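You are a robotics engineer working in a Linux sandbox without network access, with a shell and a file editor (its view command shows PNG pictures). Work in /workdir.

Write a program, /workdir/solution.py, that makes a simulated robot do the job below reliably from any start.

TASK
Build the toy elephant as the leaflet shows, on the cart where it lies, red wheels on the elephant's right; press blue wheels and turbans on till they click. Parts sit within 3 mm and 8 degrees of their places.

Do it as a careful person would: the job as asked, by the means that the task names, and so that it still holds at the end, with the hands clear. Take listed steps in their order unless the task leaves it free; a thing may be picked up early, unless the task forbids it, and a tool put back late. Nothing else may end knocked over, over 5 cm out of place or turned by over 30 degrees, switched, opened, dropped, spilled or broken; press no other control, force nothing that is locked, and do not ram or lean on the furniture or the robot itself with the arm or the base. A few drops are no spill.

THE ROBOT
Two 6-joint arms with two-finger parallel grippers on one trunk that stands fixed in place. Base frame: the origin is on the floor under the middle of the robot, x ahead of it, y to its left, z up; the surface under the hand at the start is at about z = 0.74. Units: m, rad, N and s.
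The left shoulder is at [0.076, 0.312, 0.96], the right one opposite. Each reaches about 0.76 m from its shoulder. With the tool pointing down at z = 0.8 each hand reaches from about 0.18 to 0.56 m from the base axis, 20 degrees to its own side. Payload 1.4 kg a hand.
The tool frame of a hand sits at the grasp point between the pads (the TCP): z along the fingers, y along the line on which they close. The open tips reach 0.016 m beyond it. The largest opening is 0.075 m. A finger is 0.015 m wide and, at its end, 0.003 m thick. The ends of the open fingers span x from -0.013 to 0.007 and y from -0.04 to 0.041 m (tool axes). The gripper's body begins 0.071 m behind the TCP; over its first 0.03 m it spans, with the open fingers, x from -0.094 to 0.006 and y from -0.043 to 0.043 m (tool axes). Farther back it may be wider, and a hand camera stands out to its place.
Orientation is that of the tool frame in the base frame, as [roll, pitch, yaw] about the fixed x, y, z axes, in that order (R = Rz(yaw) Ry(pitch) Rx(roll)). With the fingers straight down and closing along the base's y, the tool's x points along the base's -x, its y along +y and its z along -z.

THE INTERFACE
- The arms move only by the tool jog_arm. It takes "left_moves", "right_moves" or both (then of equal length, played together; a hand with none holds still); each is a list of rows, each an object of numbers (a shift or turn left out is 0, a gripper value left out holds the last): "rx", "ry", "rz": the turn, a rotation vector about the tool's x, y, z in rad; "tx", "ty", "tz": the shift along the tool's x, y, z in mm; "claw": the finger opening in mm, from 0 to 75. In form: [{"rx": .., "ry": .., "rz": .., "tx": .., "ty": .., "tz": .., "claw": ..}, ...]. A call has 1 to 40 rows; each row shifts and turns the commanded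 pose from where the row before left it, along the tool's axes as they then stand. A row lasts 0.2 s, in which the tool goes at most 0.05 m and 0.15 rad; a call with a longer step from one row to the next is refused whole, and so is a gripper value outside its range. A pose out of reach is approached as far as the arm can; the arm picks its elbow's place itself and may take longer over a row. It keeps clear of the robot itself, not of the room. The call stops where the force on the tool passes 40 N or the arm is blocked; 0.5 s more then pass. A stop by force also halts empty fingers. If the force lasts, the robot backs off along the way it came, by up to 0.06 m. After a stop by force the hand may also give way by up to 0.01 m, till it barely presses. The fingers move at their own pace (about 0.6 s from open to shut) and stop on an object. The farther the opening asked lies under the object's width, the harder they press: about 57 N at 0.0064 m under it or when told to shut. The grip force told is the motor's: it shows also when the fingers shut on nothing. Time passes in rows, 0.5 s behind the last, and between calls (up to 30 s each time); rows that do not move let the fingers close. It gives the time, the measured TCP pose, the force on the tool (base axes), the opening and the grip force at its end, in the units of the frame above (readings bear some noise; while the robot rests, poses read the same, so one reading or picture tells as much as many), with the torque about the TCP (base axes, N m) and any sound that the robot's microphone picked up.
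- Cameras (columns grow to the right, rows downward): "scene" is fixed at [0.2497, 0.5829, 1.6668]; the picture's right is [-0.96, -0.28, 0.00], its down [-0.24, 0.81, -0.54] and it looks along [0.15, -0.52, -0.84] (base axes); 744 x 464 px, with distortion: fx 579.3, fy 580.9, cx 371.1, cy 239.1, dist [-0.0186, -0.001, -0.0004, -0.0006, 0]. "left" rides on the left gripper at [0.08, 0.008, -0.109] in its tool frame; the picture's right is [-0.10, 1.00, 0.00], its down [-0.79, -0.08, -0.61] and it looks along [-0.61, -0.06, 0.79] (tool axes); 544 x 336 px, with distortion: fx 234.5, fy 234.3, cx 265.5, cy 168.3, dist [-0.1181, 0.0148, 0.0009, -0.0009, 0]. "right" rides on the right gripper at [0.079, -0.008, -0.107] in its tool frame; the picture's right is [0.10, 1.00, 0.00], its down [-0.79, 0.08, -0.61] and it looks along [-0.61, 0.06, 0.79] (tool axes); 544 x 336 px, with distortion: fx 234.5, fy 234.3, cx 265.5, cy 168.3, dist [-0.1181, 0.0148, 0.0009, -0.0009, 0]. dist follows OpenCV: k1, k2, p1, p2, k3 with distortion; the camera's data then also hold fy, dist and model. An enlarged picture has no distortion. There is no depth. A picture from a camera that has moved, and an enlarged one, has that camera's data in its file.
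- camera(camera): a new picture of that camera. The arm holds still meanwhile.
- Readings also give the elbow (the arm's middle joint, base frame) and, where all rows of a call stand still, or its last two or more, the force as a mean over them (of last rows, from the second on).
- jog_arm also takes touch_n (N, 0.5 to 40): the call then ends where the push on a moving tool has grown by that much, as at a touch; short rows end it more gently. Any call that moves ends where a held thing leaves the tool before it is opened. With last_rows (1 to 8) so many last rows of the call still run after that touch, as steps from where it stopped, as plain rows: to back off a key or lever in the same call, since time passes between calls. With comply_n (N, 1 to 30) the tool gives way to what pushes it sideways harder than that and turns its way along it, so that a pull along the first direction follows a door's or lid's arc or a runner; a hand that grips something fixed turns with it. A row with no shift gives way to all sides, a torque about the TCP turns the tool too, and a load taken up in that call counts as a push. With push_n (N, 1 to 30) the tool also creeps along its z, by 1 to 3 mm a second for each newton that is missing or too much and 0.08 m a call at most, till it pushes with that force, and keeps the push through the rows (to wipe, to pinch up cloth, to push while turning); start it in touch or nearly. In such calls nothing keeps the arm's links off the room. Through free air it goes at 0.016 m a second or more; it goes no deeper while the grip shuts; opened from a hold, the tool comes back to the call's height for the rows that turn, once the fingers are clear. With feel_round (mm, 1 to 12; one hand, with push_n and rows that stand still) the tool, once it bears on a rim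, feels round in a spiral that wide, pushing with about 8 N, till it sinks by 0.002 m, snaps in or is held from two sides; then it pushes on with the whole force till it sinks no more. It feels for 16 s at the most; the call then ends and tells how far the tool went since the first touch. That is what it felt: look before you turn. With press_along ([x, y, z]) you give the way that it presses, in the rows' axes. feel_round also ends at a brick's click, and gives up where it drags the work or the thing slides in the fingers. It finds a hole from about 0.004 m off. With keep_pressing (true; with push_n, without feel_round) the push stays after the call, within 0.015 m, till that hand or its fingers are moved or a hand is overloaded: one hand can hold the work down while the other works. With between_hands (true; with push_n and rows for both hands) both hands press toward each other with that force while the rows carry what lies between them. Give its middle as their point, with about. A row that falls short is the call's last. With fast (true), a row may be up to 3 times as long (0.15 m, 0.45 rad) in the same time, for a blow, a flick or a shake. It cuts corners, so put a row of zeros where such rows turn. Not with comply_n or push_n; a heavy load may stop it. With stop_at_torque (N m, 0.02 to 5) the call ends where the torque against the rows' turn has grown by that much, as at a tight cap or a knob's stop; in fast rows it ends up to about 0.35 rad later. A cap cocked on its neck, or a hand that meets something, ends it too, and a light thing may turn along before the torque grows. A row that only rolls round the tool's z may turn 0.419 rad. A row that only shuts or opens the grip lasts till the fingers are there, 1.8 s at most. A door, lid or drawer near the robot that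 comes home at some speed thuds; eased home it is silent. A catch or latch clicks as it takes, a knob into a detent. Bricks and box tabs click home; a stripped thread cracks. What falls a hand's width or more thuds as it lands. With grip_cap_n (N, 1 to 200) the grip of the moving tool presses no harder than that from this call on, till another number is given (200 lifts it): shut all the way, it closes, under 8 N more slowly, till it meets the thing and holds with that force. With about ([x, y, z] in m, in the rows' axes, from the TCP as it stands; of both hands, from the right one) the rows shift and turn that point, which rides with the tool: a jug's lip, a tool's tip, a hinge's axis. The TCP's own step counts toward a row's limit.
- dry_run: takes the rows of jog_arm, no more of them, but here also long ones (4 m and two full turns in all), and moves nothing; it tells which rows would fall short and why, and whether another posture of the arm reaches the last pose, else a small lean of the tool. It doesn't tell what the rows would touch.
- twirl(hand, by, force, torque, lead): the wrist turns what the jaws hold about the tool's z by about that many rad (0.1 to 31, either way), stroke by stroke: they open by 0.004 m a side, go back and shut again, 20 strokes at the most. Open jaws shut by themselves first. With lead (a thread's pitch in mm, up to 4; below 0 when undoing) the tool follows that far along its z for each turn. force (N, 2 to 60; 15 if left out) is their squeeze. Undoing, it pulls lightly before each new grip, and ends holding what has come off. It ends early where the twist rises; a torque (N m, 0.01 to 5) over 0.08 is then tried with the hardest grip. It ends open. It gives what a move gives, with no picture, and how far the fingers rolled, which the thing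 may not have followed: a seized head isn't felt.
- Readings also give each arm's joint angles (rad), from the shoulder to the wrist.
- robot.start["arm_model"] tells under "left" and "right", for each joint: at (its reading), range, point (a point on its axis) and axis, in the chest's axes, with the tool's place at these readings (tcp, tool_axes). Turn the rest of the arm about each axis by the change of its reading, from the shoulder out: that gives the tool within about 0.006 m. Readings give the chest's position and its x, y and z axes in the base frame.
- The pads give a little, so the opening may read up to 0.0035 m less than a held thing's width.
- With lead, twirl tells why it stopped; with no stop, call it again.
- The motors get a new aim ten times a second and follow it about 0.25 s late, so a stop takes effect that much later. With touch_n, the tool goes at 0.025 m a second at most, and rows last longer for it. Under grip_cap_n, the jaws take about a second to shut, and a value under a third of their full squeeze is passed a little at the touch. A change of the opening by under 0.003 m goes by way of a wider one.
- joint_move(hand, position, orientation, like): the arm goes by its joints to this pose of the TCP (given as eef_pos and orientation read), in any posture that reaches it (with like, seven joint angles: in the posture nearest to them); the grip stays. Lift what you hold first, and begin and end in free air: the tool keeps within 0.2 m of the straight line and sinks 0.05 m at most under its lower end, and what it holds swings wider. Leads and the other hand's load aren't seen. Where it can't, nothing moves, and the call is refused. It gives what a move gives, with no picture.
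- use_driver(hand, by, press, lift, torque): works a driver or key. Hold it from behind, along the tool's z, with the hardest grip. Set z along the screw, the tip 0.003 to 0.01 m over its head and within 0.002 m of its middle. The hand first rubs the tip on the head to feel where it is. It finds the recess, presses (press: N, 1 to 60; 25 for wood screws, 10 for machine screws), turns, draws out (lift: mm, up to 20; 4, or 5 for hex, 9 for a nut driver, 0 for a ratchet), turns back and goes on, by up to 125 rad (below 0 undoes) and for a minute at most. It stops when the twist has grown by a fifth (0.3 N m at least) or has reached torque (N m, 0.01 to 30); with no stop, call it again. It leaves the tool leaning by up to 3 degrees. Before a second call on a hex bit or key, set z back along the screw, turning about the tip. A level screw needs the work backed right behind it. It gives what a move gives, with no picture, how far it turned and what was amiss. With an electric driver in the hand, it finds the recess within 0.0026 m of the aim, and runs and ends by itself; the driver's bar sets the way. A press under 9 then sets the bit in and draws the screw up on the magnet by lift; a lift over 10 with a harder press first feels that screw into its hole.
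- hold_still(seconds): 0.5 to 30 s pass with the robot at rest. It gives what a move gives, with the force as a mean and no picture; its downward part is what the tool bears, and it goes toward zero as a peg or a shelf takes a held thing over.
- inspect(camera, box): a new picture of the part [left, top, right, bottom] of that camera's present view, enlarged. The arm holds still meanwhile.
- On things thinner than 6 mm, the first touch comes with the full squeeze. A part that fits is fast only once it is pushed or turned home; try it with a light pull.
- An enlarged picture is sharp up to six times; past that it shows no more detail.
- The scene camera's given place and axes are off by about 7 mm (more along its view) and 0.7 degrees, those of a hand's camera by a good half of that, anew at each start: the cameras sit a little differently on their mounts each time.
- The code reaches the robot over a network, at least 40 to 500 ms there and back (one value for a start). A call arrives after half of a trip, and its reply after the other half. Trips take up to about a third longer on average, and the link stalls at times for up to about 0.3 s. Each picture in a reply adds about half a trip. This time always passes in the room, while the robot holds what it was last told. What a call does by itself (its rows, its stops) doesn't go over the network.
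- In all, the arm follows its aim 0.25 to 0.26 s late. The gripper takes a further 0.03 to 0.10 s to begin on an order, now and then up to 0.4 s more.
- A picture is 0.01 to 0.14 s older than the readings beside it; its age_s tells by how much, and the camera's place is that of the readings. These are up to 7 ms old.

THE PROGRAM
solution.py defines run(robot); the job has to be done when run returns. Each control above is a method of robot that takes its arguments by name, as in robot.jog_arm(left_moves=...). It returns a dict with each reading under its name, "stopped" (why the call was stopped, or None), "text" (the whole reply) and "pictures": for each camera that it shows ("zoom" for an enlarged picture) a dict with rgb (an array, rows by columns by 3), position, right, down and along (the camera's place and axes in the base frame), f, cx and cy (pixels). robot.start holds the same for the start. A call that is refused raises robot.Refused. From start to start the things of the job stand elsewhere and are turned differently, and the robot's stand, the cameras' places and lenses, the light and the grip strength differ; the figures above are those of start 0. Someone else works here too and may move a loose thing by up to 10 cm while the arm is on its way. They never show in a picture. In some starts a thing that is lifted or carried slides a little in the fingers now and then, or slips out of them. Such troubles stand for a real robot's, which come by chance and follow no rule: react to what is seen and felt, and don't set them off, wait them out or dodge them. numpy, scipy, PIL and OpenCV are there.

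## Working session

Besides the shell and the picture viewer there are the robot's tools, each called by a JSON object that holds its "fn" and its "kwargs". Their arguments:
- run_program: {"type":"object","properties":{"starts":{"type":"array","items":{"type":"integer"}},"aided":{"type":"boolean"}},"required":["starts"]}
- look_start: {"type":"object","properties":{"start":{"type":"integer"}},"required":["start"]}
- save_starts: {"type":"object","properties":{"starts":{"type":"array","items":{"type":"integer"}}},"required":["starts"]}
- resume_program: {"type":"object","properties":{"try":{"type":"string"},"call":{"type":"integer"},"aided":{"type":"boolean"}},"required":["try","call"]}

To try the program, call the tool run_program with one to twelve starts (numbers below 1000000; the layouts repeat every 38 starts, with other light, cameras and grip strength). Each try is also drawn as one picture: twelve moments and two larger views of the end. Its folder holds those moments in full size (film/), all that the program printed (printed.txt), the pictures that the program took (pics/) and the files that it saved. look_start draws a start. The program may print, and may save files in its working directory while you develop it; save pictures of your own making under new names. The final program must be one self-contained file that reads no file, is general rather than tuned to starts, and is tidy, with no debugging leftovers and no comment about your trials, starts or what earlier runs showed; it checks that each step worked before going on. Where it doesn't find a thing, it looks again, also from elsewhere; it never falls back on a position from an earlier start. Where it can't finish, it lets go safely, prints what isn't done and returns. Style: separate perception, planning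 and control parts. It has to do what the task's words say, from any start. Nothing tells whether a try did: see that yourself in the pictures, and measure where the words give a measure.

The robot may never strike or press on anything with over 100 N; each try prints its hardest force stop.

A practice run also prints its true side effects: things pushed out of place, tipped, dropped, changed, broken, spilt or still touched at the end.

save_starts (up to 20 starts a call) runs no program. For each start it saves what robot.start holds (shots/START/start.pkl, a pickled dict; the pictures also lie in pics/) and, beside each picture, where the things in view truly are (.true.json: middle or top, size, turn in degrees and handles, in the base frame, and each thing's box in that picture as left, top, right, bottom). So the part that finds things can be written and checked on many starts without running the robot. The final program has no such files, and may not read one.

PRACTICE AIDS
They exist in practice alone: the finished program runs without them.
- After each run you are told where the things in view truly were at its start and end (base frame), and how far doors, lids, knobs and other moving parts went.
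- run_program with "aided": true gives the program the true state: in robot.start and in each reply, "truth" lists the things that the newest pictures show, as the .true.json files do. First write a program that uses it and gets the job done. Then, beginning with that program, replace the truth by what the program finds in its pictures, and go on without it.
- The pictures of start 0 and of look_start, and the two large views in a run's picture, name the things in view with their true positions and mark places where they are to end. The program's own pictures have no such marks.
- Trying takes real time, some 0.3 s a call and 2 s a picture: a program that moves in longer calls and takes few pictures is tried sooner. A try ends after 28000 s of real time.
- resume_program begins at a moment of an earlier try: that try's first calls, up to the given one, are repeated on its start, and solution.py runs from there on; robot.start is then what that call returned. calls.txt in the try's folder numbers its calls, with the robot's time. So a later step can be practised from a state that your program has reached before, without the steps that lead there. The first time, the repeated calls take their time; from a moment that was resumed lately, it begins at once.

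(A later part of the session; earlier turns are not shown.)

```bash
cd /workdir; wc -l src/*; cat src/g_plan.py
```

```text
   189 src/a_geometry.py
   219 src/b_solids.py
   256 src/c_shapes.py
   292 src/d_vision.py
   260 src/e_belief.py
   431 src/f_world.py
   601 src/g_plan.py
   150 src/h_control.py
   166 src/i_lookout.py
   328 src/j_fitter.py
   153 src/k_builder.py
  3045 total


# ======================================================================
# Planning: clearance, grips, regrasps, viewpoints and paths
# ======================================================================

JOINT_MARGIN, WIDE, AMPLE, TIGHT = 0.05, 150, 70, 10
ESCAPES = [Z, *(rz(angle) @ unit(X + rise * Z) for angle in np.arange(0, 360, 45) * DEG for rise in (1, 0))]
REGRASP_COST, CLEARING_COST, BLINDNESS_COST, ROLLING_COST = 3.0, 3.5, 1.5, 8.0
PAD_POINTS = ((0, 7, 0), (0, 10.5, 0.25), (0, 13, 0.75), (-6, 7, 0.3))
PAD_CORNERS = ((3.5, 13, 0.9), (-5, 13, 0.9))


def body_points(body):
    return np.vstack([apply(T, hull.samples) for shape, T in body for hull in shape])


def body_gaps(body, points, reach):
    """Each point's distance from a body of hulls, or `reach` if it is farther."""
    gaps = np.full(len(points), float(reach))
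    hulls = [(hull, T) for shape, T in body for hull in shape]
    centres = np.array([T[:3, :3] @ hull.centre + T[:3, 3] for hull, T in hulls])
    limits = (np.array([hull.radius for hull, _ in hulls]) + reach) ** 2 - dot(centres, centres)
    for (hull, T), near in zip(hulls, dot(points, points) - 2 * centres @ points.T < limits[:, None]):
        i = np.flatnonzero(near)
        if len(i):
            gaps[i] = np.minimum(gaps[i], hull.distance((points[i] - T[:3, 3]) @ T[:3, :3]) - hull.padding)
    return gaps


class Clutter:
    """What a hand has to keep clear of. Loose parts count apart, since they could be moved away.

    `helping` is the stance that the other hand will have meanwhile, if any, and `filled` the sites that will be.
    """

    def __init__(self, world, without=(), helping=None, filled=()):
        without = [kin for part in without for kin in world.family(part)]
        things = [thing for thing in world.things() if thing not in without]
        clouds = [apply(thing.pose, thing.points) for thing in things]
        things, clouds = [*things, *filled], clouds + [apply(world.goal(site), site.kind.points) for site in filled]
        self.things, self.points = things, np.vstack(clouds)
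        self.owners = np.repeat(np.arange(len(things)), [len(cloud) for cloud in clouds])
        self.loose = np.array([world.lies_loose(thing) for thing in things])[self.owners]
        self.to_bench, self.to_leaflet = inv(world.bench.pose), inv(world.leaflet.pose)
        self.busy = helping and helping.hand
        self.rival = helping and body_points(helping.hand.body(helping.tool, helping.opening))
        cells, self.cell_of = np.unique(np.round(self.points / 20) @ [1, 1e3, 1e6], return_index=True, return_inverse=True)[1:]
        self.cells = 20 * np.round(self.points[cells] / 20)

    def room(self, body, reach):
        """The body's distance from the table, the leaflet, the neighbours' things and the robot itself."""
        points = body_points(body)
        local = apply(self.to_bench, points)
        zones = [zone.distance(local).min() for zone in NEIGHBOURS]
        zones.append(LEAFLET_STAND.distance(apply(self.to_leaflet, points)).min() - LEAFLET_STAND.padding)
        if self.busy:
            zones.append(body_gaps(body, self.rival, reach + 25).min() - 25)
        paddings = np.concatenate([np.full(len(hull.samples), hull.padding) for shape, _ in body for hull in shape])
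        outer = np.concatenate([np.full(len(hull.samples), shape is not LINKS[0]) for shape, _ in body for hull in shape])
        both = np.vstack([points[outer], apply(body.misread, points[outer])])
        zones += [zone.distance(both[both[:, 0] < 220]).min(initial=reach) for zone in TRUNK]
        return min(reach, (local[:, 2] - paddings).min(), *zones)

    def near(self, body, reach):
        """Indices and distances of the points that may lie within reach of the body."""
        i = np.flatnonzero((body_gaps(body, self.cells, reach + 18) < reach + 18)[self.cell_of])
        return i, body_gaps(body, self.points[i], reach)

    def gap(self, body, reach):
        return self.near(body, reach)[1].min(initial=self.room(body, reach))

    def judge(self, body):
        """The cost of the body's nearness to things, and the loose parts that are in its way."""
        i, gaps = self.near(body, 6)
        blocking = np.unique(self.owners[i[self.loose[i] & (gaps < 2.5)]])
        least = gaps[~np.isin(self.owners[i], blocking)].min(initial=self.room(body, 6))
        return np.inf if least < 0.8 else 2 * (1 - least / 6) ** 2, {self.things[k] for k in blocking}


class Grip:
    """The tool's pose in a part's frame, with the width that the fingers close on."""

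    def __init__(self, T, width, cost=0.0):
        self.T, self.width, self.cost = T, width, cost

    def slip(self, part):
        """How far a held part has shifted from this grip."""
        return apart(part.kind.nearest(inv(self.T), part.T), part.T)


@cache
def grips(kind):
    """All ways to hold a kind of part, short of those that follow from its symmetry."""
    found = []
    for point, closing, width, cost in kind.pinches:
        on_axis = kind.round and not np.any(point[:2])
        angles = np.arange(0, 360, 5 if kind in (WHEEL, TURBAN, RIDER, GUARD) else 10) * DEG
        pads = PAD_POINTS + (PAD_CORNERS if kind is EARS and closing is not Y else ())
        for flip, angle, (x, z, weakness) in product((1,) if on_axis else (1, -1), angles, pads):
            T = pose(point, pointing(flip * closing) @ rz(angle) @ rx(np.pi / 2)) @ pose((-x, 0, -z))
            body = [(shape, T @ pose(side * (width / 2 + 1) * Y)) for side, shape in FINGERS.items()]
            if body_gaps([*body, (PALM, T)], kind.points, 2).min() > 0.5:
                found.append(Grip(T, width, cost + weakness))
    return found


def strain(hand, tools):
    """The cost of holding the tool at each of these poses: near a joint's limit, with the arm stretched, or leaning."""
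    q = hand.joints(tools)
    margin, stretch = hand.kinematics.margin(q), np.clip(65 * DEG - q[..., 2], 0, None)
    lean = np.arccos(np.clip(-tools[..., 2, 2], -1, 1))
    cost = 1.5 * np.clip(1 - margin / 0.3, 0, 1) ** 2 + 10 * stretch ** 2 + 0.8 * lean ** 2 + tools[..., 2, 1] ** 2
    return np.where(margin < JOINT_MARGIN, np.inf, cost + 40 * np.clip(stretch - 24 * DEG, 0, None))


class Stance:
    """A hand at a part's place. `lead_in` leads from there to where the hand waits with the part, and
    `lead_out` to where it waits without it; the fingers are `opening` apart on the way.
    The hand is `askew` if its fingers have to turn the part as they close."""

    def __init__(self, cost, hand=None, grip=None, tool=None, opening=0, lead_in=None, lead_out=None, blockers=()):
        self.cost, self.hand, self.grip, self.tool, self.opening = cost, hand, grip, tool, opening
        self.lead_in, self.lead_out, self.blockers, self.askew = lead_in, lead_out, blockers, False

    def tools(self):
        return [self.tool, shifted(self.tool, self.lead_in), shifted(self.tool, self.lead_out)]


class Place:
    """A pose at which a part may be taken or left; a site of the toy if `site` is given."""

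    def __init__(self, kind, T, clutter, site=None, toll=0.0):
        self.kind, self.clutter, self.site, self.toll, self.stances = kind, clutter, site, toll, {}
        self.T = T if site is None else T @ pose(-site.short * site.way)
        self.lead_in = 25 * Z if site is None else (site.short - site.depth - 12) * T[:3, :3] @ site.way
        self.variants, self.turns, self.extras = self.T @ kind.symmetries, np.eye(3), np.zeros(len(kind.symmetries))

    def widened(self):
        """Also allows grips that are turned about the pinch: a round part is the same for them, and a loose flat
        one would turn to suit them."""
        if self.kind.round:
            turns = [(angle * self.T[:3, 2], 0) for angle in (0, -5, 5)]
        elif self.site:
            return self
        elif self.kind is EARS and self.T[2, 2] > 0.9:
            turns = [(count * (4 * Z + 3 * tilt * self.T[:3, 0]), 1.5 * abs(count))
                     for count in range(-4, 5) for tilt in (-1, 1)]
        else:
            turns = [(11 * count * Z, 1.5 * abs(count)) for count in range(-3, 4)]
        self.extras = np.repeat([extra for _, extra in turns], len(self.variants))
        self.turns = np.repeat([rot(degrees * DEG) for degrees, _ in turns], len(self.variants), 0)
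        self.variants = np.tile(self.variants, (len(turns), 1, 1))
        return self

    def options(self, hand, held):
        """For each of these grips' poses and each variant of the part's pose: the tool's pose and its least cost."""
        pinches = self.variants @ held[:, None] @ pose(7 * Z)
        pinches[..., :3, :3] = self.turns @ pinches[..., :3, :3]
        tools = pinches @ pose(-7 * Z)
        costs = np.full(tools.shape[:2], np.inf)
        heights = self.clutter.to_bench[2] @ tools
        above = (heights[..., :3] @ HAND_EXTREMES.T).min(-1) + heights[..., 3] > 0.8
        if hand is not self.clutter.busy:
            costs[above] = np.maximum(strain(hand, tools[above]), strain(hand, shifted(tools[above], self.lead_in)))
        return tools, costs + self.extras + self.toll

    def stance(self, hand, grip):
        if (hand, grip) in self.stances:
            return self.stances[hand, grip]
        (tools,), (costs,) = self.options(hand, grip.T[None])
        best, fruitless = Stance(np.inf), 0
        for i in np.argsort(costs):
            if costs[i] + 0.15 * (1 + fruitless) >= best.cost:
                break
            stance = self.examine(hand, grip, tools[i], costs[i], best.cost)
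            stance.askew = self.extras[i] > 0
            best, fruitless = (stance, 0) if stance.cost < best.cost else (best, fruitless + 1)
        self.stances[hand, grip] = best
        return best

    def hardship(self, hands):
        """The cost of the easiest stance here, if no loose part were in the way."""
        ways, least = grips(self.kind), np.inf
        held = np.array([grip.T for grip in ways])
        holds = [(cost, hand, grip) for hand in hands for cost, grip in zip(self.options(hand, held)[1].min(1), ways)]
        for cost, hand, grip in sorted(holds, key=lambda hold: hold[0]):
            if cost + 0.3 >= least:
                break
            stance = self.stance(hand, grip)
            least = min(least, stance.cost - CLEARING_COST * len(stance.blockers))
        return least

    def examine(self, hand, grip, tool, least, most=np.inf):
        """The best stance with the tool at this pose, if it can cost less than `most`."""
        best = Stance(np.inf)
        shut = [self.clutter.judge(hand.body(tool, grip.width - 1))]
        if shut[0][0] + least >= most:
            return best
        shut += [self.clutter.judge(hand.body(shifted(tool, share * self.lead_in), grip.width - 1)) for share in (0.4, 1)]
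        least += BLINDNESS_COST * (self.clutter.gap(Body([(SIGHT, tool)]), 1) <= 0)
        for spare, narrowness in ((18, 0), (32, 0.1), (10, 0.2), (5, 0.4)):
            opening, cost = min(grip.width + spare, 75), least + narrowness * (1 if self.site else 3)
            if cost >= min(most, best.cost):
                break
            nearness, blockers = self.clutter.judge(hand.body(tool, opening))
            if cost + nearness + CLEARING_COST * len(blockers) >= min(most, best.cost):
                continue
            upward = unit(Z - tool[:3, 1] * tool[2, 1] - 0.01 * tool[:3, 2])
            for way in (upward, -tool[:3, 2]):
                lead_out = self.way_out(hand, tool, opening, way)
                if lead_out is None:
                    continue
                passed = shut + [self.clutter.judge(hand.body(shifted(tool, share * lead_out), opening)) for share in (0.4, 1)]
                crowd = blockers.union(*(others for _, others in passed))
                total = cost + max(nearness, *(c for c, _ in passed)) + CLEARING_COST * len(crowd)
                if total < best.cost:
                    best = Stance(total, hand, grip, tool, opening, self.lead_in, lead_out, crowd)
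                if total < cost + nearness + 0.3:
                    break
        return best

    def intruders(self):
        """The loose parts that lie in the way of the part itself as it goes in."""
        poses = [shifted(self.T, share * self.lead_in) for share in evenly(-0.2, 1, 15 / norm(self.lead_in))]
        poses += [shifted(poses[-1], height * Z) for height in (20, 40)]
        return set().union(*(self.clutter.judge(Body([(self.kind.hulls, T)]))[1] for T in poses))

    def way_out(self, hand, tool, opening, way):
        """The shift along this way that takes the open hand clear of the part, or None."""
        own = apply(self.T, self.kind.points)
        length = np.clip(((own - apply(tool, 16 * Z)) @ way).max() + 14, 25, 60)
        for _ in range(3):
            if hand.margin(shifted(tool, length * way)) > 0.02:
                clear = all(body_gaps(hand.body(shifted(tool, d * way), opening)[:3], own, 2).min() > 1
                            for d in evenly(0, length, 12))
                return length * way if clear else None
            length -= 4
        return None


class Transfer:
    """The next carry of a part: how to take it, and how and where to leave it."""

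    def __init__(self, part, cost, take, leave, place):
        self.part, self.cost, self.take, self.leave, self.place = part, cost, take, leave, place
        self.blockers = [*take.blockers, *leave.blockers]


class Route:
    """A hand's way to a goal: the straight shift `leaving`, a `path` of tool poses with the fingers `opening` apart,
    and the straight shift `arriving`."""

    def __init__(self, leaving, path, opening, arriving):
        self.leaving, self.path, self.opening, self.arriving = leaving, path, opening, arriving


def paced(hand, corners, room=lambda q: AMPLE):
    """Tool poses, one for each row, along a way through these joint angles. The arm strays the more the faster it
    goes, so they lie closer together at the corners, where the elbow turns far, and where there is little room."""
    path = []
    for a, b in pairwise(corners):
        share = 0.0
        while share < 1:
            length = max(hand.kinematics.sweep(a, b, share), 300 * abs(b[2] - a[2]))
            limits = 6 + 0.5 * share * length, 5 + 0.3 * (1 - share) * length, 4 + 0.5 * max(room(a + share * (b - a)), 0)
            share = min(share + min(limits) / length, 1)
            path.append(hand.tool_at(a + share * (b - a)))
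    return path


class Passage:
    """A way through free air between two poses. It keeps `room` from everything, and less only near its ends."""

    def __init__(self, hand, opening, clutter, poses, room):
        self.hand, self.opening, self.clutter, self.room = hand, opening, clutter, room
< truncated lines 289-375 >
...f.world, site.kind, self.world.goal(site)
        spare = [part for part in world.spares() if part.kind is kind]
        awry = [part for part in spare if norm(part.centre - apply(goal, kind.centre)) < kind.radius]
        blockers = [*Place(kind, goal, Clutter(world, awry), site).intruders(), *(backing.blockers if backing else ())]
        clearing = self.first_of([self.clearing(part, backing) for part in blockers or self.endangered(site)])
        if clearing or blockers:
            return clearing
        return self.first_of([self.transfer(part, site, shun, backing if site.clicks else None) for part in awry or spare])

    def first_of(self, options):
        """The cheapest of these carries, or one that clears the way for it; or None."""
        for _ in range(4):
            best = min(filter(None, options), key=lambda transfer: transfer.cost, default=None)
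            if best is None or not best.blockers:
                return best
            options = [self.clearing(part, best.take, best.leave) for part in best.blockers]
        return None

    def endangered(self, site):
        """The loose parts that would be much harder to take once a site is filled."""
        world, middle = self.world, apply(self.world.goal(site), site.kind.centre)

        def hardship(part, *filled):
            return Place(part.kind, part.pose, Clutter(world, [part], filled=filled)).hardship(world.hands.values())

        near = [part for part in filter(world.lies_loose, world.things())
                if part.kind is not site.kind and norm((part.centre - middle)[:2]) < site.kind.radius + 200]
        return [part for part in near if (later := hardship(part, site)) > 1.2 and later > hardship(part) + 0.5]

    def amend(self, transfer):
        """The stance at a carry's end for the part as it sits in the hand, or None."""
        part, planned, place = transfer.part, transfer.leave, transfer.place
        hand, grip = planned.hand, Grip(inv(part.T), planned.grip.width)
        tool = part.kind.nearest(place.T, planned.tool @ part.T) @ grip.T
        if apart(tool, planned.tool) < 2.5:
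            return Stance(planned.cost, hand, grip, tool, planned.opening, planned.lead_in, planned.lead_out)
        stance = place.stance(hand, grip)
        return stance if stance.hand and not stance.blockers else None

    def refuge(self, hand, width):
        """A carry that sets the part in a hand down somewhere free, or None."""
        world, part = self.world, hand.held
        clutter, grip = Clutter(world, [part]), Grip(inv(part.T), width)
        usual, *others = part.kind.rests
        choices = (self.racks(part, clutter), self.spare_places(part, clutter, [usual]), self.spare_places(part, clutter, others))
        rated = [(place.options(hand, grip.T[None])[1].min() + rank, place)
                 for rank, places in enumerate(choices) for place in places if not place.toll]
        for cost, place in sorted(rated, key=lambda item: item[0])[:40]:
            stance = place.stance(hand, grip)
            if stance.cost < cost + 2.5:
                return Transfer(part, stance.cost, stance, stance, place)
        return None

    def racks(self, part, clutter):
        return [Place(part.kind, self.world.bench.pose @ T, clutter) for T in self.world.free_racks(part.kind)]

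    def transfer(self, part, site, shun=(), helping=None):
        """The first carry of the cheapest way to bring a part to a site, or None."""
        world, kind, clutter = self.world, part.kind, Clutter(self.world, [part])
        ends = [Place(kind, part.pose, clutter).widened(),
                Place(kind, world.goal(site), Clutter(world, [part], helping), site).widened()]
        if apart(kind.nearest(world.goal(site), part.pose), part.pose) < site.depth + 5:
            ends[0].lead_in = ends[1].lead_in
        racks, best = self.racks(part, clutter), self.cheapest(part, ends, shun)
        if kind is EARS:
            racks += [Place(kind, world.cart.pose @ T, clutter) for T in EARS_ON_DECK]
        for rests, bearable in ((kind.rests[:1], 1.5 + REGRASP_COST), (kind.rests, 30)):
            if best is None or best.cost - CLEARING_COST * len(best.blockers) > bearable:
                best = self.cheapest(part, ends + racks + self.spare_places(part, clutter, rests), shun) or best
        return best

    def clearing(self, part, *stances):
        """A carry that takes a part out of the way, also of these stances; or None."""
        clutter = Clutter(self.world, [part])
        bodies = [stance.hand.body(T, stance.opening) for stance in filter(None, stances) for T in stance.tools()]
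        spares = [place for place in self.spare_places(part, clutter, [part.kind.rest_like(part.pose)], 60)
                  if all(body_gaps(body, apply(place.T, part.points), 10).min() >= 10 for body in bodies)]
        here = Place(part.kind, part.pose, clutter).widened()
        return self.cheapest(part, [here, *spares], (), len(spares)) if spares else None

    def cheapest(self, part, places, shun, goals=1):
        """A lazy shortest path of carries from the first place to one of the next `goals` places."""
        hands, ways = list(self.world.hands.values()), grips(part.kind)
        holds = list(product(hands, ways))
        held = np.array([grip.T for grip in ways])
        costs = np.array([np.concatenate([place.options(hand, held)[1].min(1) for hand in hands]) for place in places])
        tolls = np.array([REGRASP_COST + grip.cost + sum(
            hand is stance.hand and apart(grip.T, stance.grip.T) < 12 for stance in shun)
            for hand, grip in holds])
        best, slack = None, 0.2
        for _ in range(2000):
            chain, total = self.shortest(costs, tolls, goals)
            if chain is None or (best and best.cost + REGRASP_COST < total + slack):
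                break
            stances = [places[place].stance(*holds[hold]) for place, hold in chain]
            for stance, link in zip(stances, chain):
                total, costs[link] = total + stance.cost - costs[link], stance.cost
            if total - REGRASP_COST < (best.cost if best else np.inf):
                best = Transfer(part, total - REGRASP_COST, stances[0], stances[1], places[chain[1][0]])
            slack += 0.02 if best else 0
        return best

    @staticmethod
    def shortest(costs, tolls, goals):
        """The (place, hold) pairs along the cheapest chain of up to four carries, and its cost."""
        reached, chains = np.r_[0, np.full(len(costs) - 1, np.inf)], {0: []}
        fresh = np.array([0])
        for _ in range(4):
            taking = reached[fresh, None] + costs[fresh]
            leaving = taking.min(0) + tolls + costs
            sources, holds, totals = fresh[taking.argmin(0)], leaving.argmin(1), leaving.min(1)
            fresh = np.flatnonzero(totals < reached)
            chains.update({i: chains[sources[holds[i]]] + [(sources[holds[i]], holds[i]), (i, holds[i])] for i in fresh})
            reached = np.minimum(reached, totals)
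            if not len(fresh) or reached[1:1 + goals].min() < reached[fresh].min() + REGRASP_COST:
                break
        goal = 1 + int(reached[1:1 + goals].argmin())
        return chains.get(goal), reached[goal]

    def backing(self, site):
        """A stance with the left hand's shut fingertips on the middle of the red wheel of an axle that is home."""
        hand, T, best = self.world.hands["left"], self.world.goal(site), Stance(np.inf)
        clutter = Clutter(self.world, [self.world.part_at(site)])
        fingers = np.vstack([hull.corners for shape in FINGERS.values() for hull in shape[:1]])
        touches = []
        for slant, roll in product(np.array([32, 40, 48]) * DEG, np.arange(0, 360, 15) * DEG):
            R = ry(np.pi / 2 - slant) @ rz(roll)
            corners = fingers @ R.T
            if fingers[corners[:, 2].argmax(), 2] > 13:
                touches.append(pose(-6.5 * Z - corners[corners[:, 2] > corners[:, 2].max() - 0.3].mean(0), R))
        tools = ((T @ AXLE.symmetries) @ np.array(touches)[:, None]).reshape(-1, 4, 4)
        costs = strain(hand, tools) + 3 * np.abs(tools[:, :3, 0] @ T[:3, 2])
        lead = -(site.short + 12) * T[:3, 2]
        for i in np.argsort(costs)[:150]:
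            if costs[i] < best.cost:
                verdicts = [clutter.judge(hand.body(shifted(tools[i], shift), 0)) for shift in (0 * lead, lead)]
                blockers = verdicts[0][1] | verdicts[1][1]
                cost = costs[i] + verdicts[0][0] + verdicts[1][0] + CLEARING_COST * len(blockers)
                if cost < best.cost:
                    best = Stance(cost, hand, Grip(inv(T) @ tools[i], 0), tools[i], 0, lead, lead, blockers)
        return best if best.hand else None

    def outlooks(self, hand, point, elevation, distance, across, bulk, part):
        """The tool poses in reach from which the hand's camera would see a point, the best first."""
        world, other, tools, costs = self.world, self.world.other(hand), [], []
        frames = [*world.things(), *world.screens, other, *other.fingers, *other.links]
        screens = [(frame.shape, frame.pose) for frame in frames]
        aims = np.array(list(product(np.arange(0, 360, 45), (-21, -8, 6), (0, -25, 25))))
        turns = np.array([pose(R=rz(roll) @ rx(nod) @ ry(pan)) for roll, nod, pan in aims * DEG]) @ inv(hand.camera.T)
        squints = np.abs(aims[:, 1] + (21 if bulk < WIDE else 8)) / 80 + np.abs(aims[:, 2]) / 50
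        for azimuth, raised in product(np.arange(0, 360, 20) * DEG, (0, 15, -15)):
            out = rz(azimuth) @ ry(-(elevation + raised) * DEG) @ X
            eye = pose(point + distance * out)
            if Stage(None, eye, screens).depths(-out[None])[0] < distance - bulk:
                continue
            cost = abs(raised) / 30 + 3 * (out @ across) ** 2 - (4 * np.sqrt(part.unhidden(eye, frames)) if part else 0)
            for farther in (0, 60, 140):
                tools.extend(pose(point + (distance + farther) * out, tool_axes(-out, Z + 0.01 * X)) @ turns)
                costs.extend(cost + farther / 150 + squints)
        tools = np.reshape(tools, (-1, 4, 4))
        costs = np.array(costs) + 0.3 * strain(hand, tools)
        return tools[np.argsort(costs)[:np.isfinite(costs).sum()]]

    def viewpoint(self, hand, point, elevation, distance, across=(0, 0, 0), skip=0, bulk=18, part=None):
        """A tool pose from which the hand's camera sees a point, if possible at right angles to `across`.

        It keeps clear of the other hand's work, and passes over the `skip` best directions.
        What lies within `bulk` of the point doesn't count as hiding it, but as much as possible of `part` should show.
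        """
        other, clutter, passed = self.world.other(hand), Clutter(self.world, [hand.held]), []
        rival = [piece for T in (other.pose, *(other.engaged.tools() if other.engaged else ()))
                 for piece in other.body(T, other.opening, laden=True)]
        tools, rival_points = self.outlooks(hand, point, elevation, distance, across, bulk, part), body_points(rival)
        for body, room in (([(TRUNK, pose())], 25), (rival, 55)):
            for extreme in HAND_EXTREMES:
                tools = tools[body_gaps(body, tools[:, :3] @ np.r_[extreme, 1], room) >= room]
        for T in tools[:600]:
            sight, body = unit(point - apply(T, hand.camera.T[:3, 3])), hand.body(T, hand.opening)
            if any(sight @ earlier > 0.85 for earlier in passed):
                continue
            if clutter.gap(body, 25) >= 25 and body_gaps(body, rival_points, 55).min() >= 55:
                if len(passed) == skip:
                    return T
                passed.append(sight)
        return None

    def route(self, hand, goal, opening):
        """A route from where a hand is, clear of everything, to a tool pose and an opening; or None."""
        other = self.world.other(hand)
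        clutter = Clutter(self.world, [hand.held], Stance(0, other, None, other.pose, other.opening))
        leaving, waiting = self.escape(hand, hand.pose, hand.opening, clutter), self.escape(hand, goal, opening, clutter)
        ends = shifted(hand.pose, leaving), shifted(goal, waiting)
        passages = [Passage(hand, width, clutter, ends, room) for room in (20, 9, 5) for width in {opening, hand.opening}]
        for passage in sorted(passages, key=lambda passage: -min(4, *passage.end_rooms)):
            corners = passage.corners(self.rest_pose(hand)) if passage.end_rooms[1] > -1 else None
            if corners:
                return Route(leaving, paced(hand, corners, partial(passage.clearance, reach=AMPLE)), passage.opening, -waiting)
        return None

    @staticmethod
    def escape(hand, T, opening, clutter):
        """The straight shift that best gains room from a tight pose, without losing any on the way."""
        def room(shift):
            return clutter.gap(hand.body(shifted(T, shift), opening, laden=True), 2 * TIGHT)

        first, margin = room(0 * Z), min(hand.margin(T) - 0.005, JOINT_MARGIN)
        best, best_shift = first, 0 * Z
        for way in (-T[:3, 2], *ESCAPES) if first < TIGHT else ():
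            most, toll = first, 0
            for shift in np.outer(np.arange(6, 140, 6), way):
                here = room(shift)
                most, toll = max(most, here), toll + 0.6 + 0.1 * max(TIGHT - here, 0)
                if here < most - 1 or hand.margin(shifted(T, shift)) < margin or 4 * TIGHT - toll <= best:
                    break
                merit = here + 2 * TIGHT * (here > TIGHT) - toll
                if merit > best:
                    best, best_shift = merit, shift
        return best_shift

    def room_below(self, hand):
        clutter = Clutter(self.world, [hand.held])
        return next(drop for drop in range(0, 1000, 3)
                    if clutter.gap(hand.body(shifted(hand.pose, -drop * Z), hand.opening, laden=True), 4) < 3)

    def nears_other(self, hand, tools, opening, least):
        other = self.world.other(hand)
        rival = body_points(other.body(other.pose, other.opening, laden=True))
        return any(body_gaps(hand.body(T, opening, laden=True), rival, least).min() < least for T in tools)

    @cache
    def rest_pose(self, hand):
        """High and out to the side, so far that the arm hides little of the work from the scene camera."""
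        eye, rated = self.world.scene.pose, []
        rays = unit(np.array(list(product(np.arange(230, 660, 60), np.arange(-350, 500, 50), [TABLE + 20]))) - eye[:3, 3])
        for azimuth in (55, 70, 85, 100, 110):
            outward = rz(SIDE[hand.name] * azimuth * DEG) @ X
            T = pose(hand.kinematics.base + 230 * outward + 40 * Z, tool_axes(0.3 * outward - Z, -outward))
            rated.append((np.mean(Stage(None, eye, hand.body(T, 75)).cast(rays)[0] >= 0) + azimuth / 2000, T))
        return min(rated, key=lambda item: item[0])[1]
```

```bash
cd /workdir; sed -n 286,380p src/g_plan.py; cat src/k_builder.py
```

```text
    def passable(self, a, b):
        share = 0.0
        while share < 1:
            q = a + share * (b - a)
            room = self.clearance(q)
            if room < self.needed(q):
                return False
            share += max(0.8 * room, 5) / self.sweep(a, b, share)
        return True

    def corners(self, retreat):
        """The joint angles to pass from end to end, or None if there is no way, not even by the pose `retreat`."""
        hand, kinematics = self.hand, self.hand.kinematics
        if self.passable(*self.ends):
            return self.ends
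        detours = [shifted(hand.tool_at(q), shift) for q in np.linspace(*self.ends, 3)
                   for shift in product((0, -90, 50), (0, 90, -90), (25, 60, 110, 170, 240))]
        nodes = kinematics.limited(hand.joints(np.array([retreat, *detours])), JOINT_MARGIN + 4 * kinematics.RESERVE)
        nodes = self.ends + [q for q in nodes if self.clearance(q) >= self.needed(q)]
        lengths, checked = np.array([[self.sweep(a, b) + 10 if i < j else 0 for j, b in enumerate(nodes)]
                                     for i, a in enumerate(nodes)]), set()
        while True:
            onward, route = dijkstra(lengths, directed=False, indices=1, return_predecessors=True)[1], [0]
            if onward[0] < 0:
                return None
            while route[-1] != 1:
                route.append(onward[route[-1]])
            for i, j in pairwise(route):
                if (i, j) not in checked and not self.passable(nodes[i], nodes[j]):
                    lengths[i, j] = lengths[j, i] = 0
                    break
                checked.add((i, j))
            else:
                return [nodes[i] for i in route]


class Planner:
    def __init__(self, world):
        self.world = world

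    def free_room(self, clutter, height):
        """A map of the spare area in cells of 4 mm: the distance from all things and from the lanes to the axles."""
        x, y = np.meshgrid(*(np.arange(low, high + 1, 4) for low, high in SPARE_AREA.T))
        free = np.pad(np.ones(np.subtract(x.shape, 2), np.uint8), 1)
        cells = np.round((apply(clutter.to_bench, clutter.points)[:, :2] - SPARE_AREA[0]) / 4).astype(int)
        free[tuple(np.clip(cells[:, ::-1], 0, np.subtract(x.shape, 1)).T)] = 0
        floor = apply(clutter.to_leaflet @ self.world.bench.pose, np.c_[x.ravel(), y.ravel(), np.ones(x.size)])
        free[LEAFLET_STAND.distance(floor).reshape(x.shape) < 15] = 0
        if not all(self.world.part_at(site) for site in SITES if site.kind is WHEEL):
            free[(np.abs(x) < 135) & (np.abs(y - 20) < 120 + height)] = 0
        return 4 * cv2.distanceTransform(free, cv2.DIST_L2, 5)

    def spare_places(self, part, clutter, rests, least=0):
        """Free places on the table, `least` or more from the part: near it, near either arm, and where both reach."""
        bench, kind, places = self.world.bench.pose, part.kind, []
        grid = np.array(list(product(*(np.arange(low, high, 14) for low, high in SPARE_AREA.T), [0])), float)
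        spots = apply(bench, grid)
        away = [np.abs(np.linalg.norm(spots[:, :2] - hand.kinematics.base[:2], axis=1) - 340)
                for hand in self.world.hands.values()]
        near = np.linalg.norm((spots - part.centre)[:, :2], axis=1)
        aims = np.array([*away, np.max(away, 0), np.max(away, 0) + 0.5 * near, np.min(away, 0) + near])
        aims += 3 * np.clip(270 - spots[:, 0], 0, None)
        for rest, period in rests:
            points = apply(rest, kind.points)
            height, footprint = points[:, 2].max(), 8 * np.unique(np.round(points[:, :2] / 8), axis=0)
            free, toll = self.free_room(clutter, height), ROLLING_COST * (kind.round and abs(rest[2, 2]) < 0.1)
            for yaw in np.arange(0, period - 0.01, 30 * DEG):
                room = lookup(free, (grid[:, None, :2] + footprint @ rz(yaw)[:2, :2].T - SPARE_AREA[0]) / 4).min(1)
                cramped = np.where((room > 14) & (near >= least), np.clip(35 + 0.4 * height - room, 0, None), np.inf)
                chosen = np.unique(np.argmin(aims + 5 * cramped, 1))
                places += [Place(kind, pose(spots[i], rz(yaw)) @ rest, clutter, toll=toll)
                           for i in chosen if np.isfinite(cramped[i])]
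        return places

    def next_carry(self, site, backing, shun=()):
        """The next carry toward filling a site: of a part that belongs there, or of one that has to go first."""
        world, kind, goal = self.world, site.kind, self.world.goal(site)
        spare = [part for part in world.spares() if part.kind is kind]
        awry = [part for part in spare if norm(part.centre - apply(goal, kind.centre)) < kind.radius]
        blockers = [*Place(kind, goal, Clutter(world, awry), site).intruders(), *(backing.blockers if backing else ())]
        clearing = self.first_of([self.clearing(part, backing) for part in blockers or self.endangered(site)])
        if clearing or blockers:
            return clearing
        return self.first_of([self.transfer(part, site, shun, backing if site.clicks else None) for part in awry or spare])

    def first_of(self, options):
        """The cheapest of these carries, or one that clears the way for it; or None."""
        for _ in range(4):
            best = min(filter(None, options), key=lambda transfer: transfer.cost, default=None)
            if best is None or not best.blockers:
                return best
            options = [self.clearing(part, best.take, best.leave) for part in best.blockers]
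        return None



# ======================================================================
# The job
# ======================================================================

MOST_SETBACKS, MOST_CARRIES = 8, 14
TROUBLE = (Setback, ArithmeticError, LookupError, ValueError)


class Builder:
    """Takes the leaflet's steps in order, and makes sure of each before the next."""

    def __init__(self, robot):
        self.world = World(robot)
        self.planner, self.drive = Planner(self.world), Drive(robot, self.world)
        self.mover = Mover(self.world, self.planner, self.drive)
        self.lookout = Lookout(self.world, self.planner, self.mover)
        self.fitter = Fitter(self.world, self.planner, self.drive, self.mover, self.lookout)
        self.setbacks, self.carries = Counter(), Counter()
        self.shunned = {site: [] for site in SITES}

    def misfit(self, site):
        """How far a site's part is from its place, as a share of what is allowed."""
        part = self.world.part_at(site)
        goal = part.kind.nearest(self.world.goal(site), part.pose)
        return max(norm(part.centre - apply(goal, part.kind.centre)) / 3, norm(gap(part.pose, goal)[3:]) / (8 * DEG))

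    def allowance(self, site):
        """The misfit that will do. At first it is well short of the limit, and leaves the parasol no room to lean."""
        if site.kind is PARASOL:
            return min(0.5 + 0.06 * self.setbacks[site], 1)
        return 1 if self.is_done(site) else min(0.75 + 0.08 * self.setbacks[site], 1)

    def is_done(self, site):
        part = self.world.part_at(site)
        return part is not None and part.approved

    def undone(self):
        return [site for site in SITES if not self.is_done(site)]

    def build(self):
        """Works till a review finds every part in its place."""
        surveyed = shaken = False
        while True:
            site = next(iter(self.undone()), None)
            try:
                if not surveyed:
                    self.lookout.survey()
                    surveyed = True
                if site and not shaken:
                    self.advance(site)
                    continue
                self.stand_back()
                self.review()
                shaken = False
                if not self.undone():
                    return self.stand_back()
            except TROUBLE as setback:
                print(f"Setback at the {site.name if site else 'review'}: {setback}")
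                self.setbacks[site] += 1
                if self.setbacks[site] > MOST_SETBACKS:
                    raise
                if site and not shaken and self.fitter.taken:
                    self.shunned[site].append(self.fitter.taken)
                shaken = True

    def stand_back(self):
        self.fitter.free_hands()
        for hand in self.world.hands.values():
            self.mover.park(hand)

    def give_up(self):
        for _ in range(3):
            with suppress(TROUBLE):
                return self.stand_back()
        for hand in self.world.hands.values():
            with suppress(TROUBLE):
                if hand.held:
                    self.fitter.abandon(hand)
                self.mover.park(hand)

    def review(self):
        """Looks whether the fitted parts still sit where they did. An axle with both its wheels can't get out."""
        captive = [site.base for site in SITES if site.kind is WHEEL and self.is_done(site) and self.is_done(site.base)]
        for site in SITES:
            if self.world.part_at(site) and not site.clicks and site not in captive:
                self.inspect(site)

    def inspect(self, site):
        """Looks at a fitted part, with what is on it, till it is seen in its place or thrice out of it."""
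        part = self.world.part_at(site)
        before, sightings = part.T, []
        allowed = self.allowance(site)
        for pictures in self.lookout.views(part):
            part.put(before, variances(*site.play), part.parent)
            if self.world.follow(part, pictures, (SLIGHTLY, DISPLACED)):
                sightings.append(part.T)
                if self.misfit(site) < (0.5 if len(sightings) == 1 else allowed) or len(sightings) == 3:
                    break
        if sightings:
            part.T = sightings[-1]
            part.approved = self.misfit(site) < allowed
        else:
            self.world.lose(part)

    def advance(self, site):
        """Makes the next carry or push that a site calls for."""
        world, fitter, part = self.world, self.fitter, self.world.part_at(site)
        self.carries[site] += 1
        fitter.taken = None
        if self.carries[site] > MOST_CARRIES:
            raise Setback("it takes too many carries")
        if part and site.kind is not AXLE:
            world.unfit(part)
        self.lookout.refresh()
        backing = self.planner.backing(site.base or site) if site.kind in (AXLE, WHEEL) else None
        if site.kind in (AXLE, WHEEL) and backing is None:
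            raise Setback("the axle is out of reach")
        if not world.part_at(site):
            self.carry(site, backing)
        if part := world.part_at(site):
            if site.kind is AXLE:
                fitter.back(backing, part)
            if backing:
                fitter.withdraw(backing.hand)
            self.inspect(site.base if site.clicks else site)
            if not self.is_done(site):
                raise Setback("it doesn't sit in its place")

    def carry(self, site, backing):
        transfer, fitter = self.planner.next_carry(site, backing, self.shunned[site]), self.fitter
        if transfer is None:
            raise Setback("no way to do it was found")
        fitter.take(transfer.part, transfer.take)
        stance = fitter.bring(transfer)
        if transfer.place.site is None:
            fitter.set_down(stance, transfer.place)
        elif site.kind is WHEEL:
            fitter.back(backing, self.world.part_at(site.base))
            fitter.insert(stance, site, backing)
        else:
            fitter.insert(stance, site)


def run(robot):
    builder = Builder(robot)
    try:
        builder.build()
        print("The elephant is built.")
    except TROUBLE as setback:
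        builder.give_up()
        print(f"Stopped, since {setback}. Not done: {', '.join(site.name for site in builder.undone())}.")
```

```bash
cd /workdir; cat src/j_fitter.py; grep FAIL tmp/m1.txt; cat dev/t97.py
```

```text
# ======================================================================
# Control: taking, fitting and pressing one part
# ======================================================================

IN_GRIP = variances((0.6, 0.25, 0.6), (0.8, 1.5, 0.8))
SLIPPED = variances((4, 0.3, 4), (1, 10, 1))
SQUEEZE = 7


class Fitter:
    """Handles one part at a time; `taken` is the stance of the last grip, and `gripped` how the part then sat."""

    def __init__(self, world, planner, drive, mover, lookout):
        self.world, self.planner, self.drive, self.mover, self.lookout = world, planner, drive, mover, lookout
        self.taken = self.gripped = None

    def take(self, part, stance):
        """Grips a part and lifts it."""
        world, drive, hand, planned = self.world, self.drive, stance.hand, part.pose
        strays = (0.2 * ON_TABLE, 25 * ON_TABLE)

        def tool():
            T = part.kind.nearest(part.pose, planned) @ inv(planned) @ stance.tool
            if not part.known or apart(T, stance.tool) > 3.5:
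                raise Setback(f"the {part.kind.name} isn't where it was")
            return T

        self.mover.make_room(hand, [stance.tool, shifted(stance.tool, stance.lead_out)])
        self.mover.travel(hand, shifted(stance.tool, stance.lead_out), stance.opening)
        hand.engaged = stance
        if pictures := self.lookout.close_ups(part):
            part.known = world.follow(part, pictures + [hand.camera.shoot()], (*strays, DISPLACED))
        for share in (1, 0.55):
            drive.settle(hand, shifted(tool(), share * stance.lead_out), 1.2, loose=unit(stance.lead_out))
        drive.settle(hand, tool(), 0.9)
        world.follow(part, self.lookout.close_ups(part), strays)
        drive.settle(hand, tool(), 0.9)
        drive.grip(hand, stance.grip.width - SQUEEZE, 4 if stance.askew else 200)
        self.taken = stance
        if not self.holds(hand, 8 if stance.askew else 2):
            raise Setback(f"the fingers don't close on the {part.kind.name} as they should")
        part.hand_to(hand, SLIPPED if stance.askew else IN_GRIP)
        part.T = inv(stance.grip.T) if stance.askew else self.centred(part, stance.grip)
        hand.held, self.gripped = part, part.T
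        self.lift(stance)
        if stance.askew:
            drive.grip(hand, stance.grip.width - SQUEEZE)
        self.check_held(hand)
        hand.engaged, self.gripped = None, part.T

    def lift(self, stance):
        """Lifts the gripped part, pulling a little harder while it is wedged in its rack."""
        hand, start, lead = stance.hand, stance.hand.pose, stance.lead_in
        for share, further in pairwise((0, 1, 1.7, 2.5)):
            self.drive.slide(hand, shifted(start, share * lead), shifted(start, further * lead), 3)
            if gap(hand.pose, start)[:3] @ unit(lead) > norm(lead) - 7:
                return
        part = hand.held
        self.let_go(stance)
        part.known = False
        raise Setback(f"the {part.kind.name} is stuck")

    @staticmethod
    def centred(part, grip):
        """A part's pose in the hand once the fingers have pushed it to their middle."""
        due = part.kind.nearest(inv(grip.T), part.T)
        return shifted(part.T, (apply(due, part.kind.centre) - apply(part.T, part.kind.centre)) * Y)

    def holds(self, hand, excess=2):
        return -4.5 < hand.opening - self.taken.grip.width < excess

    def check_held(self, hand, point=None, radius=None):
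        """Makes sure how the part sits in the hand; the pictures that show it."""
        part = hand.held
        if not self.holds(hand):
            raise Setback(f"the {part.kind.name} has slipped")
        pictures = self.find_held(part, (0.1 * IN_GRIP, SLIPPED), point, radius)
        if not pictures:
            raise Setback(f"the {part.kind.name} isn't seen in the hand")
        return pictures

    def find_held(self, part, strays, point=None, radius=None):
        """Refits the held part, from a second side too if in doubt; the pictures that show it, if any do.

        A faint likeness will do if no picture shows it sitting otherwise.
        """
        before, shown = part.T, []
        for pictures in self.lookout.views(part, point, radius):
            if self.world.follow(part, pictures, strays, [self.gripped]):
                if shown or (part.doubt < 1 and apart(part.kind.nearest(before, part.T), part.T) < 3):
                    return pictures
                shown = pictures
        pictures = self.lookout.close_ups(part, point, radius)
        return pictures if self.world.follow(part, pictures, strays[:1], least=FAINT) else []

    def bring(self, transfer):
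        """Carries the held part to its place's lead-in; the stance there, for the grip as it really is."""
        hand, part = transfer.take.hand, transfer.part
        for _ in range(3):
            stance = self.planner.amend(transfer)
            if stance is None:
                break
            hand.engaged = None
            self.mover.make_room(hand, stance.tools())
            self.mover.travel(hand, shifted(stance.tool, stance.lead_in))
            hand.engaged = stance
            self.check_held(hand)
            if stance.grip.slip(part) < 4:
                return stance
        raise Setback(f"the {part.kind.name} sits badly in the hand")

    def let_go(self, stance, site=None):
        """Opens the fingers. They fence the parasol in for a moment, so that it doesn't rock over in its hole."""
        hand = stance.hand
        part, hand.held = hand.held, None
        with suppress(Setback):
            self.drive.relax(hand)
        if site:
            self.world.count_fitted(part, site)
        else:
            part.hand_to(self.world.bench, ON_TABLE)
        if site and site.kind is PARASOL and stance.opening > stance.grip.width + 6:
            self.drive.grip(hand, stance.grip.width + 2.5)
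        self.drive.grip(hand, stance.opening)

    def withdraw(self, hand):
        """Draws a hand straight back from the work."""
        stance, hand.engaged = hand.engaged, None
        lead = stance.lead_in if hand.held else stance.lead_out
        left = np.clip(1 - gap(hand.pose, stance.tool)[:3] @ lead / (lead @ lead), 0, 1.2)
        self.drive.slide(hand, hand.pose, shifted(hand.pose, left * lead), 4)
        self.drive.arms[hand].learn(0.3)

    def free_hands(self):
        """Draws both hands back from the work, and sets down what they still hold."""
        for hand in self.world.hands.values():
            if hand.held and not self.holds(hand, np.inf):
                self.world.lose(hand.held)
                hand.held = None
        with suppress(Setback):
            self.drive.relax(*self.world.hands.values())
        for hand in self.world.hands.values():
            if hand.engaged and not hand.held:
                self.mover.open(hand, max(hand.engaged.opening, hand.opening + 5))
        for hand in self.world.hands.values():
            if hand.engaged:
                self.withdraw(hand)
        for hand in self.world.hands.values():
            if hand.held:
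                self.put_back(hand)

    def put_back(self, hand):
        """Sets the held part down somewhere free, or where it was taken if it isn't known how it sits."""
        part, stance = hand.held, self.taken
        seen = self.find_held(part, (IN_GRIP, SLIPPED, 6 * SLIPPED))
        transfer = self.planner.refuge(hand, stance.grip.width) if seen and self.holds(hand) else None
        if transfer:
            self.set_down(self.bring(transfer), transfer.place)
            return
        self.mover.travel(hand, shifted(stance.tool, stance.lead_in))
        hand.engaged = stance
        for height in np.arange(20, -1, -5):
            self.drive.slide(hand, hand.pose, shifted(stance.tool, height * Z), 2)
            if gap(hand.pose, stance.tool)[2] > height + 3:
                break
        self.let_go(stance)
        part.known = False
        self.withdraw(hand)

    def abandon(self, hand):
        """Lowers the held part as far as there is room under it, and lets go."""
        start, drop = hand.pose, self.planner.room_below(hand) * Z
        with suppress(Setback):
            self.drive.slide(hand, start, shifted(start, -drop), 3)
        self.let_go(self.taken)
        self.drive.slide(hand, hand.pose, shifted(start, 20 * Z))

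    def set_down(self, stance, place):
        """Sets the held part on the table, or in its rack."""
        world, drive, hand, part = self.world, self.drive, stance.hand, stance.hand.held
        T = part.kind.nearest(place.T, stance.tool @ part.T)
        tool = T @ inv(part.T)
        drive.settle(hand, shifted(tool, 14 * Z), 1.0, loose=Z)
        drive.slide(hand, shifted(tool, 14 * Z), shifted(tool, -1.5 * Z), 2)
        self.let_go(stance)
        part.put(inv(world.bench.pose) @ T, ON_TABLE, world.bench)
        self.withdraw(hand)
        part.known = world.follow(part, self.lookout.close_ups(part), (ON_TABLE, 25 * ON_TABLE))

    def insert(self, stance, site, backing=None):
        """Fits the held part to its site and lets go of it."""
        hand, insertion = stance.hand, Insertion(self.world, self.drive, stance, site)
        downward, mouth = insertion.way[2] < -0.9, insertion.mouth()
        for attempt in range(5):
            if downward and attempt % 2 == 0:
                self.lookout.view(self.world.other(hand), mouth, 33, 220, skip=attempt // 2,
                                  across=unit(hand.camera.pose[:3, 3] - mouth), bulk=10 + 0.6 * site.kind.radius)
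                self.check_held(hand)
            self.line_up(insertion)
            if insertion.feed(attempt) and (not site.clicks or insertion.press(backing, attempt)):
                break
            insertion.back_off()
        else:
            raise Setback(f"the {site.name} doesn't go home")
        if downward:
            insertion.straighten()
        self.let_go(stance, site)
        self.withdraw(hand)

    def line_up(self, insertion):
        """Brings the part just in front of its site, by what the cameras show."""
        world, site, hand = self.world, insertion.site, insertion.hand
        base = world.part_at(site.base)
        insertion.settle(site.depth + 9, 1.5)
        for _ in range(4):
            insertion.settle(site.depth + 4, 0.8)
            before = insertion.miss()
            base.loosen(SLIGHTLY)
            pictures = self.check_held(hand, (insertion.mouth() + hand.held.centre) / 2, site.kind.radius + 25)
            if world.fit(pictures).refutes(base):
                raise Setback(f"the {base.kind.name} isn't where it was")
            if insertion.stance.grip.slip(hand.held) > 8:
                raise Setback(f"the {site.name} has shifted in the hand")
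            if norm(insertion.miss() - before) < 1:
                break
            hand.linkage.loosen()
        insertion.settle(site.depth + 2.5, 0.5)

    def back(self, stance, axle):
        """Pushes an axle home with the shut fingertips, and leaves them on its wheel."""
        world, drive, hand, way = self.world, self.drive, stance.hand, -unit(stance.lead_in)
        self.mover.make_room(hand, stance.tools())
        self.mover.travel(hand, shifted(stance.tool, stance.lead_in), 0)
        hand.engaged = stance
        world.follow(axle, self.lookout.close_ups(axle) + [hand.camera.shoot()], (SLIGHTLY, DISPLACED))
        home = world.goal(axle.site)
        tool = shifted(stance.tool, gap(home, stance.tool @ inv(stance.grip.T))[:3])
        start = shifted(tool, (gap(axle.pose, home)[:3] @ way - 5) * way)
        drive.settle(hand, start, 0.8, loose=way)
        drive.slide(hand, start, shifted(tool, 0.5 * way), 2)
        drive.arms[hand].learn(0.3, way)
        drive.push({hand: (tool, 1.5 * way)})
        axle.put(AXLE.nearest(axle.site.T, axle.T), variances(*axle.site.play), world.cart)


class Insertion:
    """The last stretch of a held part's way into its site. Distances count back from where it is home."""

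    def __init__(self, world, drive, stance, site):
        self.world, self.drive, self.stance, self.site = world, drive, stance, site
        self.hand, self.part, self.arm = stance.hand, stance.hand.held, drive.arms[stance.hand]
        self.way, self.clicks = world.goal(site)[:3, :3] @ site.way, drive.clicks

    def mouth(self):
        return apply(self.world.goal(self.site), self.site.lead - self.site.depth * self.site.way)

    def tool(self, distance):
        goal = self.site.kind.nearest(self.world.goal(self.site), self.stance.tool @ self.part.T)
        return goal @ pose(-distance * self.site.way) @ inv(self.part.T)

    def miss(self):
        return apply(self.part.pose, self.site.lead) - apply(self.world.goal(self.site), self.site.lead)

    def distance(self):
        return -self.miss() @ self.way

    def clicked(self):
        return self.site.clicks and self.drive.clicks > self.clicks

    def settle(self, distance, tolerance):
        self.drive.settle(self.hand, self.tool(distance), tolerance, apply(self.part.T, self.site.lead), self.way)

    def feed(self, attempt):
        """Feeds the part in, and stirs it where it sticks; has it got as far as it goes without force?"""
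        site, aimed, stuck = self.site, self.site.depth + 2.5, np.inf
        enough = site.short + (3.5 if site.clicks or site.short else 1.5)
        while self.distance() > enough and not self.clicked():
            ahead = max(aimed - (5.5 if aimed > site.depth - 5 else 12), site.short - 0.5)
            self.drive.slide(self.hand, self.tool(aimed), self.tool(ahead), 2)
            aimed, reached = ahead, self.distance()
            if reached > max(enough, aimed + 2):
                self.stir(attempt)
                aimed = self.distance()
                if aimed > max(enough, min(reached, stuck) - 1):
                    return self.clicked() or aimed < (site.depth - 4.5 if site.clicks else min(3, site.depth / 2))
                stuck = aimed
            elif aimed > site.short + 3:
                self.arm.learn(0.3, self.way)
        return True

    def stir(self, attempt):
        """Leans lightly on the part while leading it round a small spiral."""
        tool, axes = self.tool(self.distance() - 1), pointing(self.way)
        angles = np.arange(1, 25) * np.pi / 4
        radii = (2.5 + 0.7 * attempt) * np.sin(angles / 6)
        targets = [self.hand.exact_joints(shifted(tool, r * axes @ rz(a) @ X)) for a, r in zip(angles, radii)]
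        force = (1.5 + 0.5 * attempt) * self.way
        self.drive.play({self.hand: self.arm.rows(targets[:1], force) + self.arm.rows(targets[1:], force)})

    def back_off(self):
        self.drive.slide(self.hand, self.tool(self.distance()), self.tool(self.site.depth + 9), 3)
        self.arm.learn(0.3)

    def lean(self, force, backing):
        pushes = {self.hand: (self.tool(self.distance()), force * self.way)}
        if backing:
            pushes[backing.hand] = (backing.tool, -(force + 1) * self.way)
        self.drive.push(pushes)

    def press(self, backing, attempt):
        """Presses harder and harder, against the other hand if that backs the work; has it clicked?"""
        if backing:
            backing.tool = backing.hand.pose
        for force in np.arange(4, 11 + 1.5 * attempt, 3):
            self.lean(force, backing)
            if self.clicked():
                break
        self.drive.relax(self.hand, *([backing.hand] if backing else []))
        return self.clicked()

    def straighten(self):
        """Leads the part to the middle of its play, and with it the seat, which turns easily on its peg."""
        for seat in (part for part in self.world.parts if part.kind is SEAT and part.site):
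            if self.site.kind in (RIDER, TURBAN):
                seat.put(pose(seat.T[:3, 3], SEAT.nearest(seat.site.T, seat.T)[:3, :3]), SLIGHTLY, seat.parent)
        self.settle(self.distance(), 0.6)
27 L0 [433.  80.] turban [151. -27.] d13 r609 2s **FAIL**
52 L36 [533. 180.] turban [164. -47.] d30 r681 1s **FAIL**
86 L36 [533. 180.] turban [180. -72.] d57 r702 1s **FAIL**
from t93 import *
def moved(seed):
    rng=np.random.default_rng(seed);n=int(rng.integers(38))+38*seed;k=int(rng.choice([4,6,7,8,9,10,11,12,13,14]))
    w,pl,site=upto(n,'rand',SITES[k].name);B=w.bench.pose
    p=min((p for p in w.spares() if p.kind is site.kind),key=lambda p:min(norm(p.centre-h.kinematics.base) for h in w.hands.values()));T=p.T;p.known=False
    cl=Clutter(w);tree=cKDTree(cl.points[:,:2])
    while True:
        p.T=shifted(T,np.r_[rng.uniform(40,100)*unit(rng.normal(size=2)),0]);p.T=turn(rng.uniform(-.7,.7)*Z,apply(p.T,p.kind.centre))@p.T;pts=apply(p.pose,p.points)
        d=tree.query(pts[:,:2])[0].min();r=min(norm(p.centre-(76,312*s,960)) for s in(1,-1))
        if d>2.2 and r<725 and pts[:,0].min()>B[0,3]-225 and cl.room(Body([(p.kind.hulls,shifted(p.pose,5*Z))]),3)>2:break
    p.known=True
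    return w,pl,p,[s for s in SITES[k:] if s.kind is site.kind],f'{seed} L{n%38} {w.bench.T[:2,3].round()} {p.kind.name} {apply(p.T,p.kind.centre)[:2].round()} d{d:.0f} r{r:.0f}'
if __name__=='__main__':
    for s in (range(int(sys.argv[1]),int(sys.argv[2])) if len(sys.argv)==3 else map(int,sys.argv[1].split(','))):
        t0=time.time();w,pl,p,sites,tag=moved(s);out=[]
        for site in sites:
            if not out or '*' not in out[-1]:out+=fill(w,pl,site)
        print(tag,f'{time.time()-t0:.0f}s',*out,flush=True)
```

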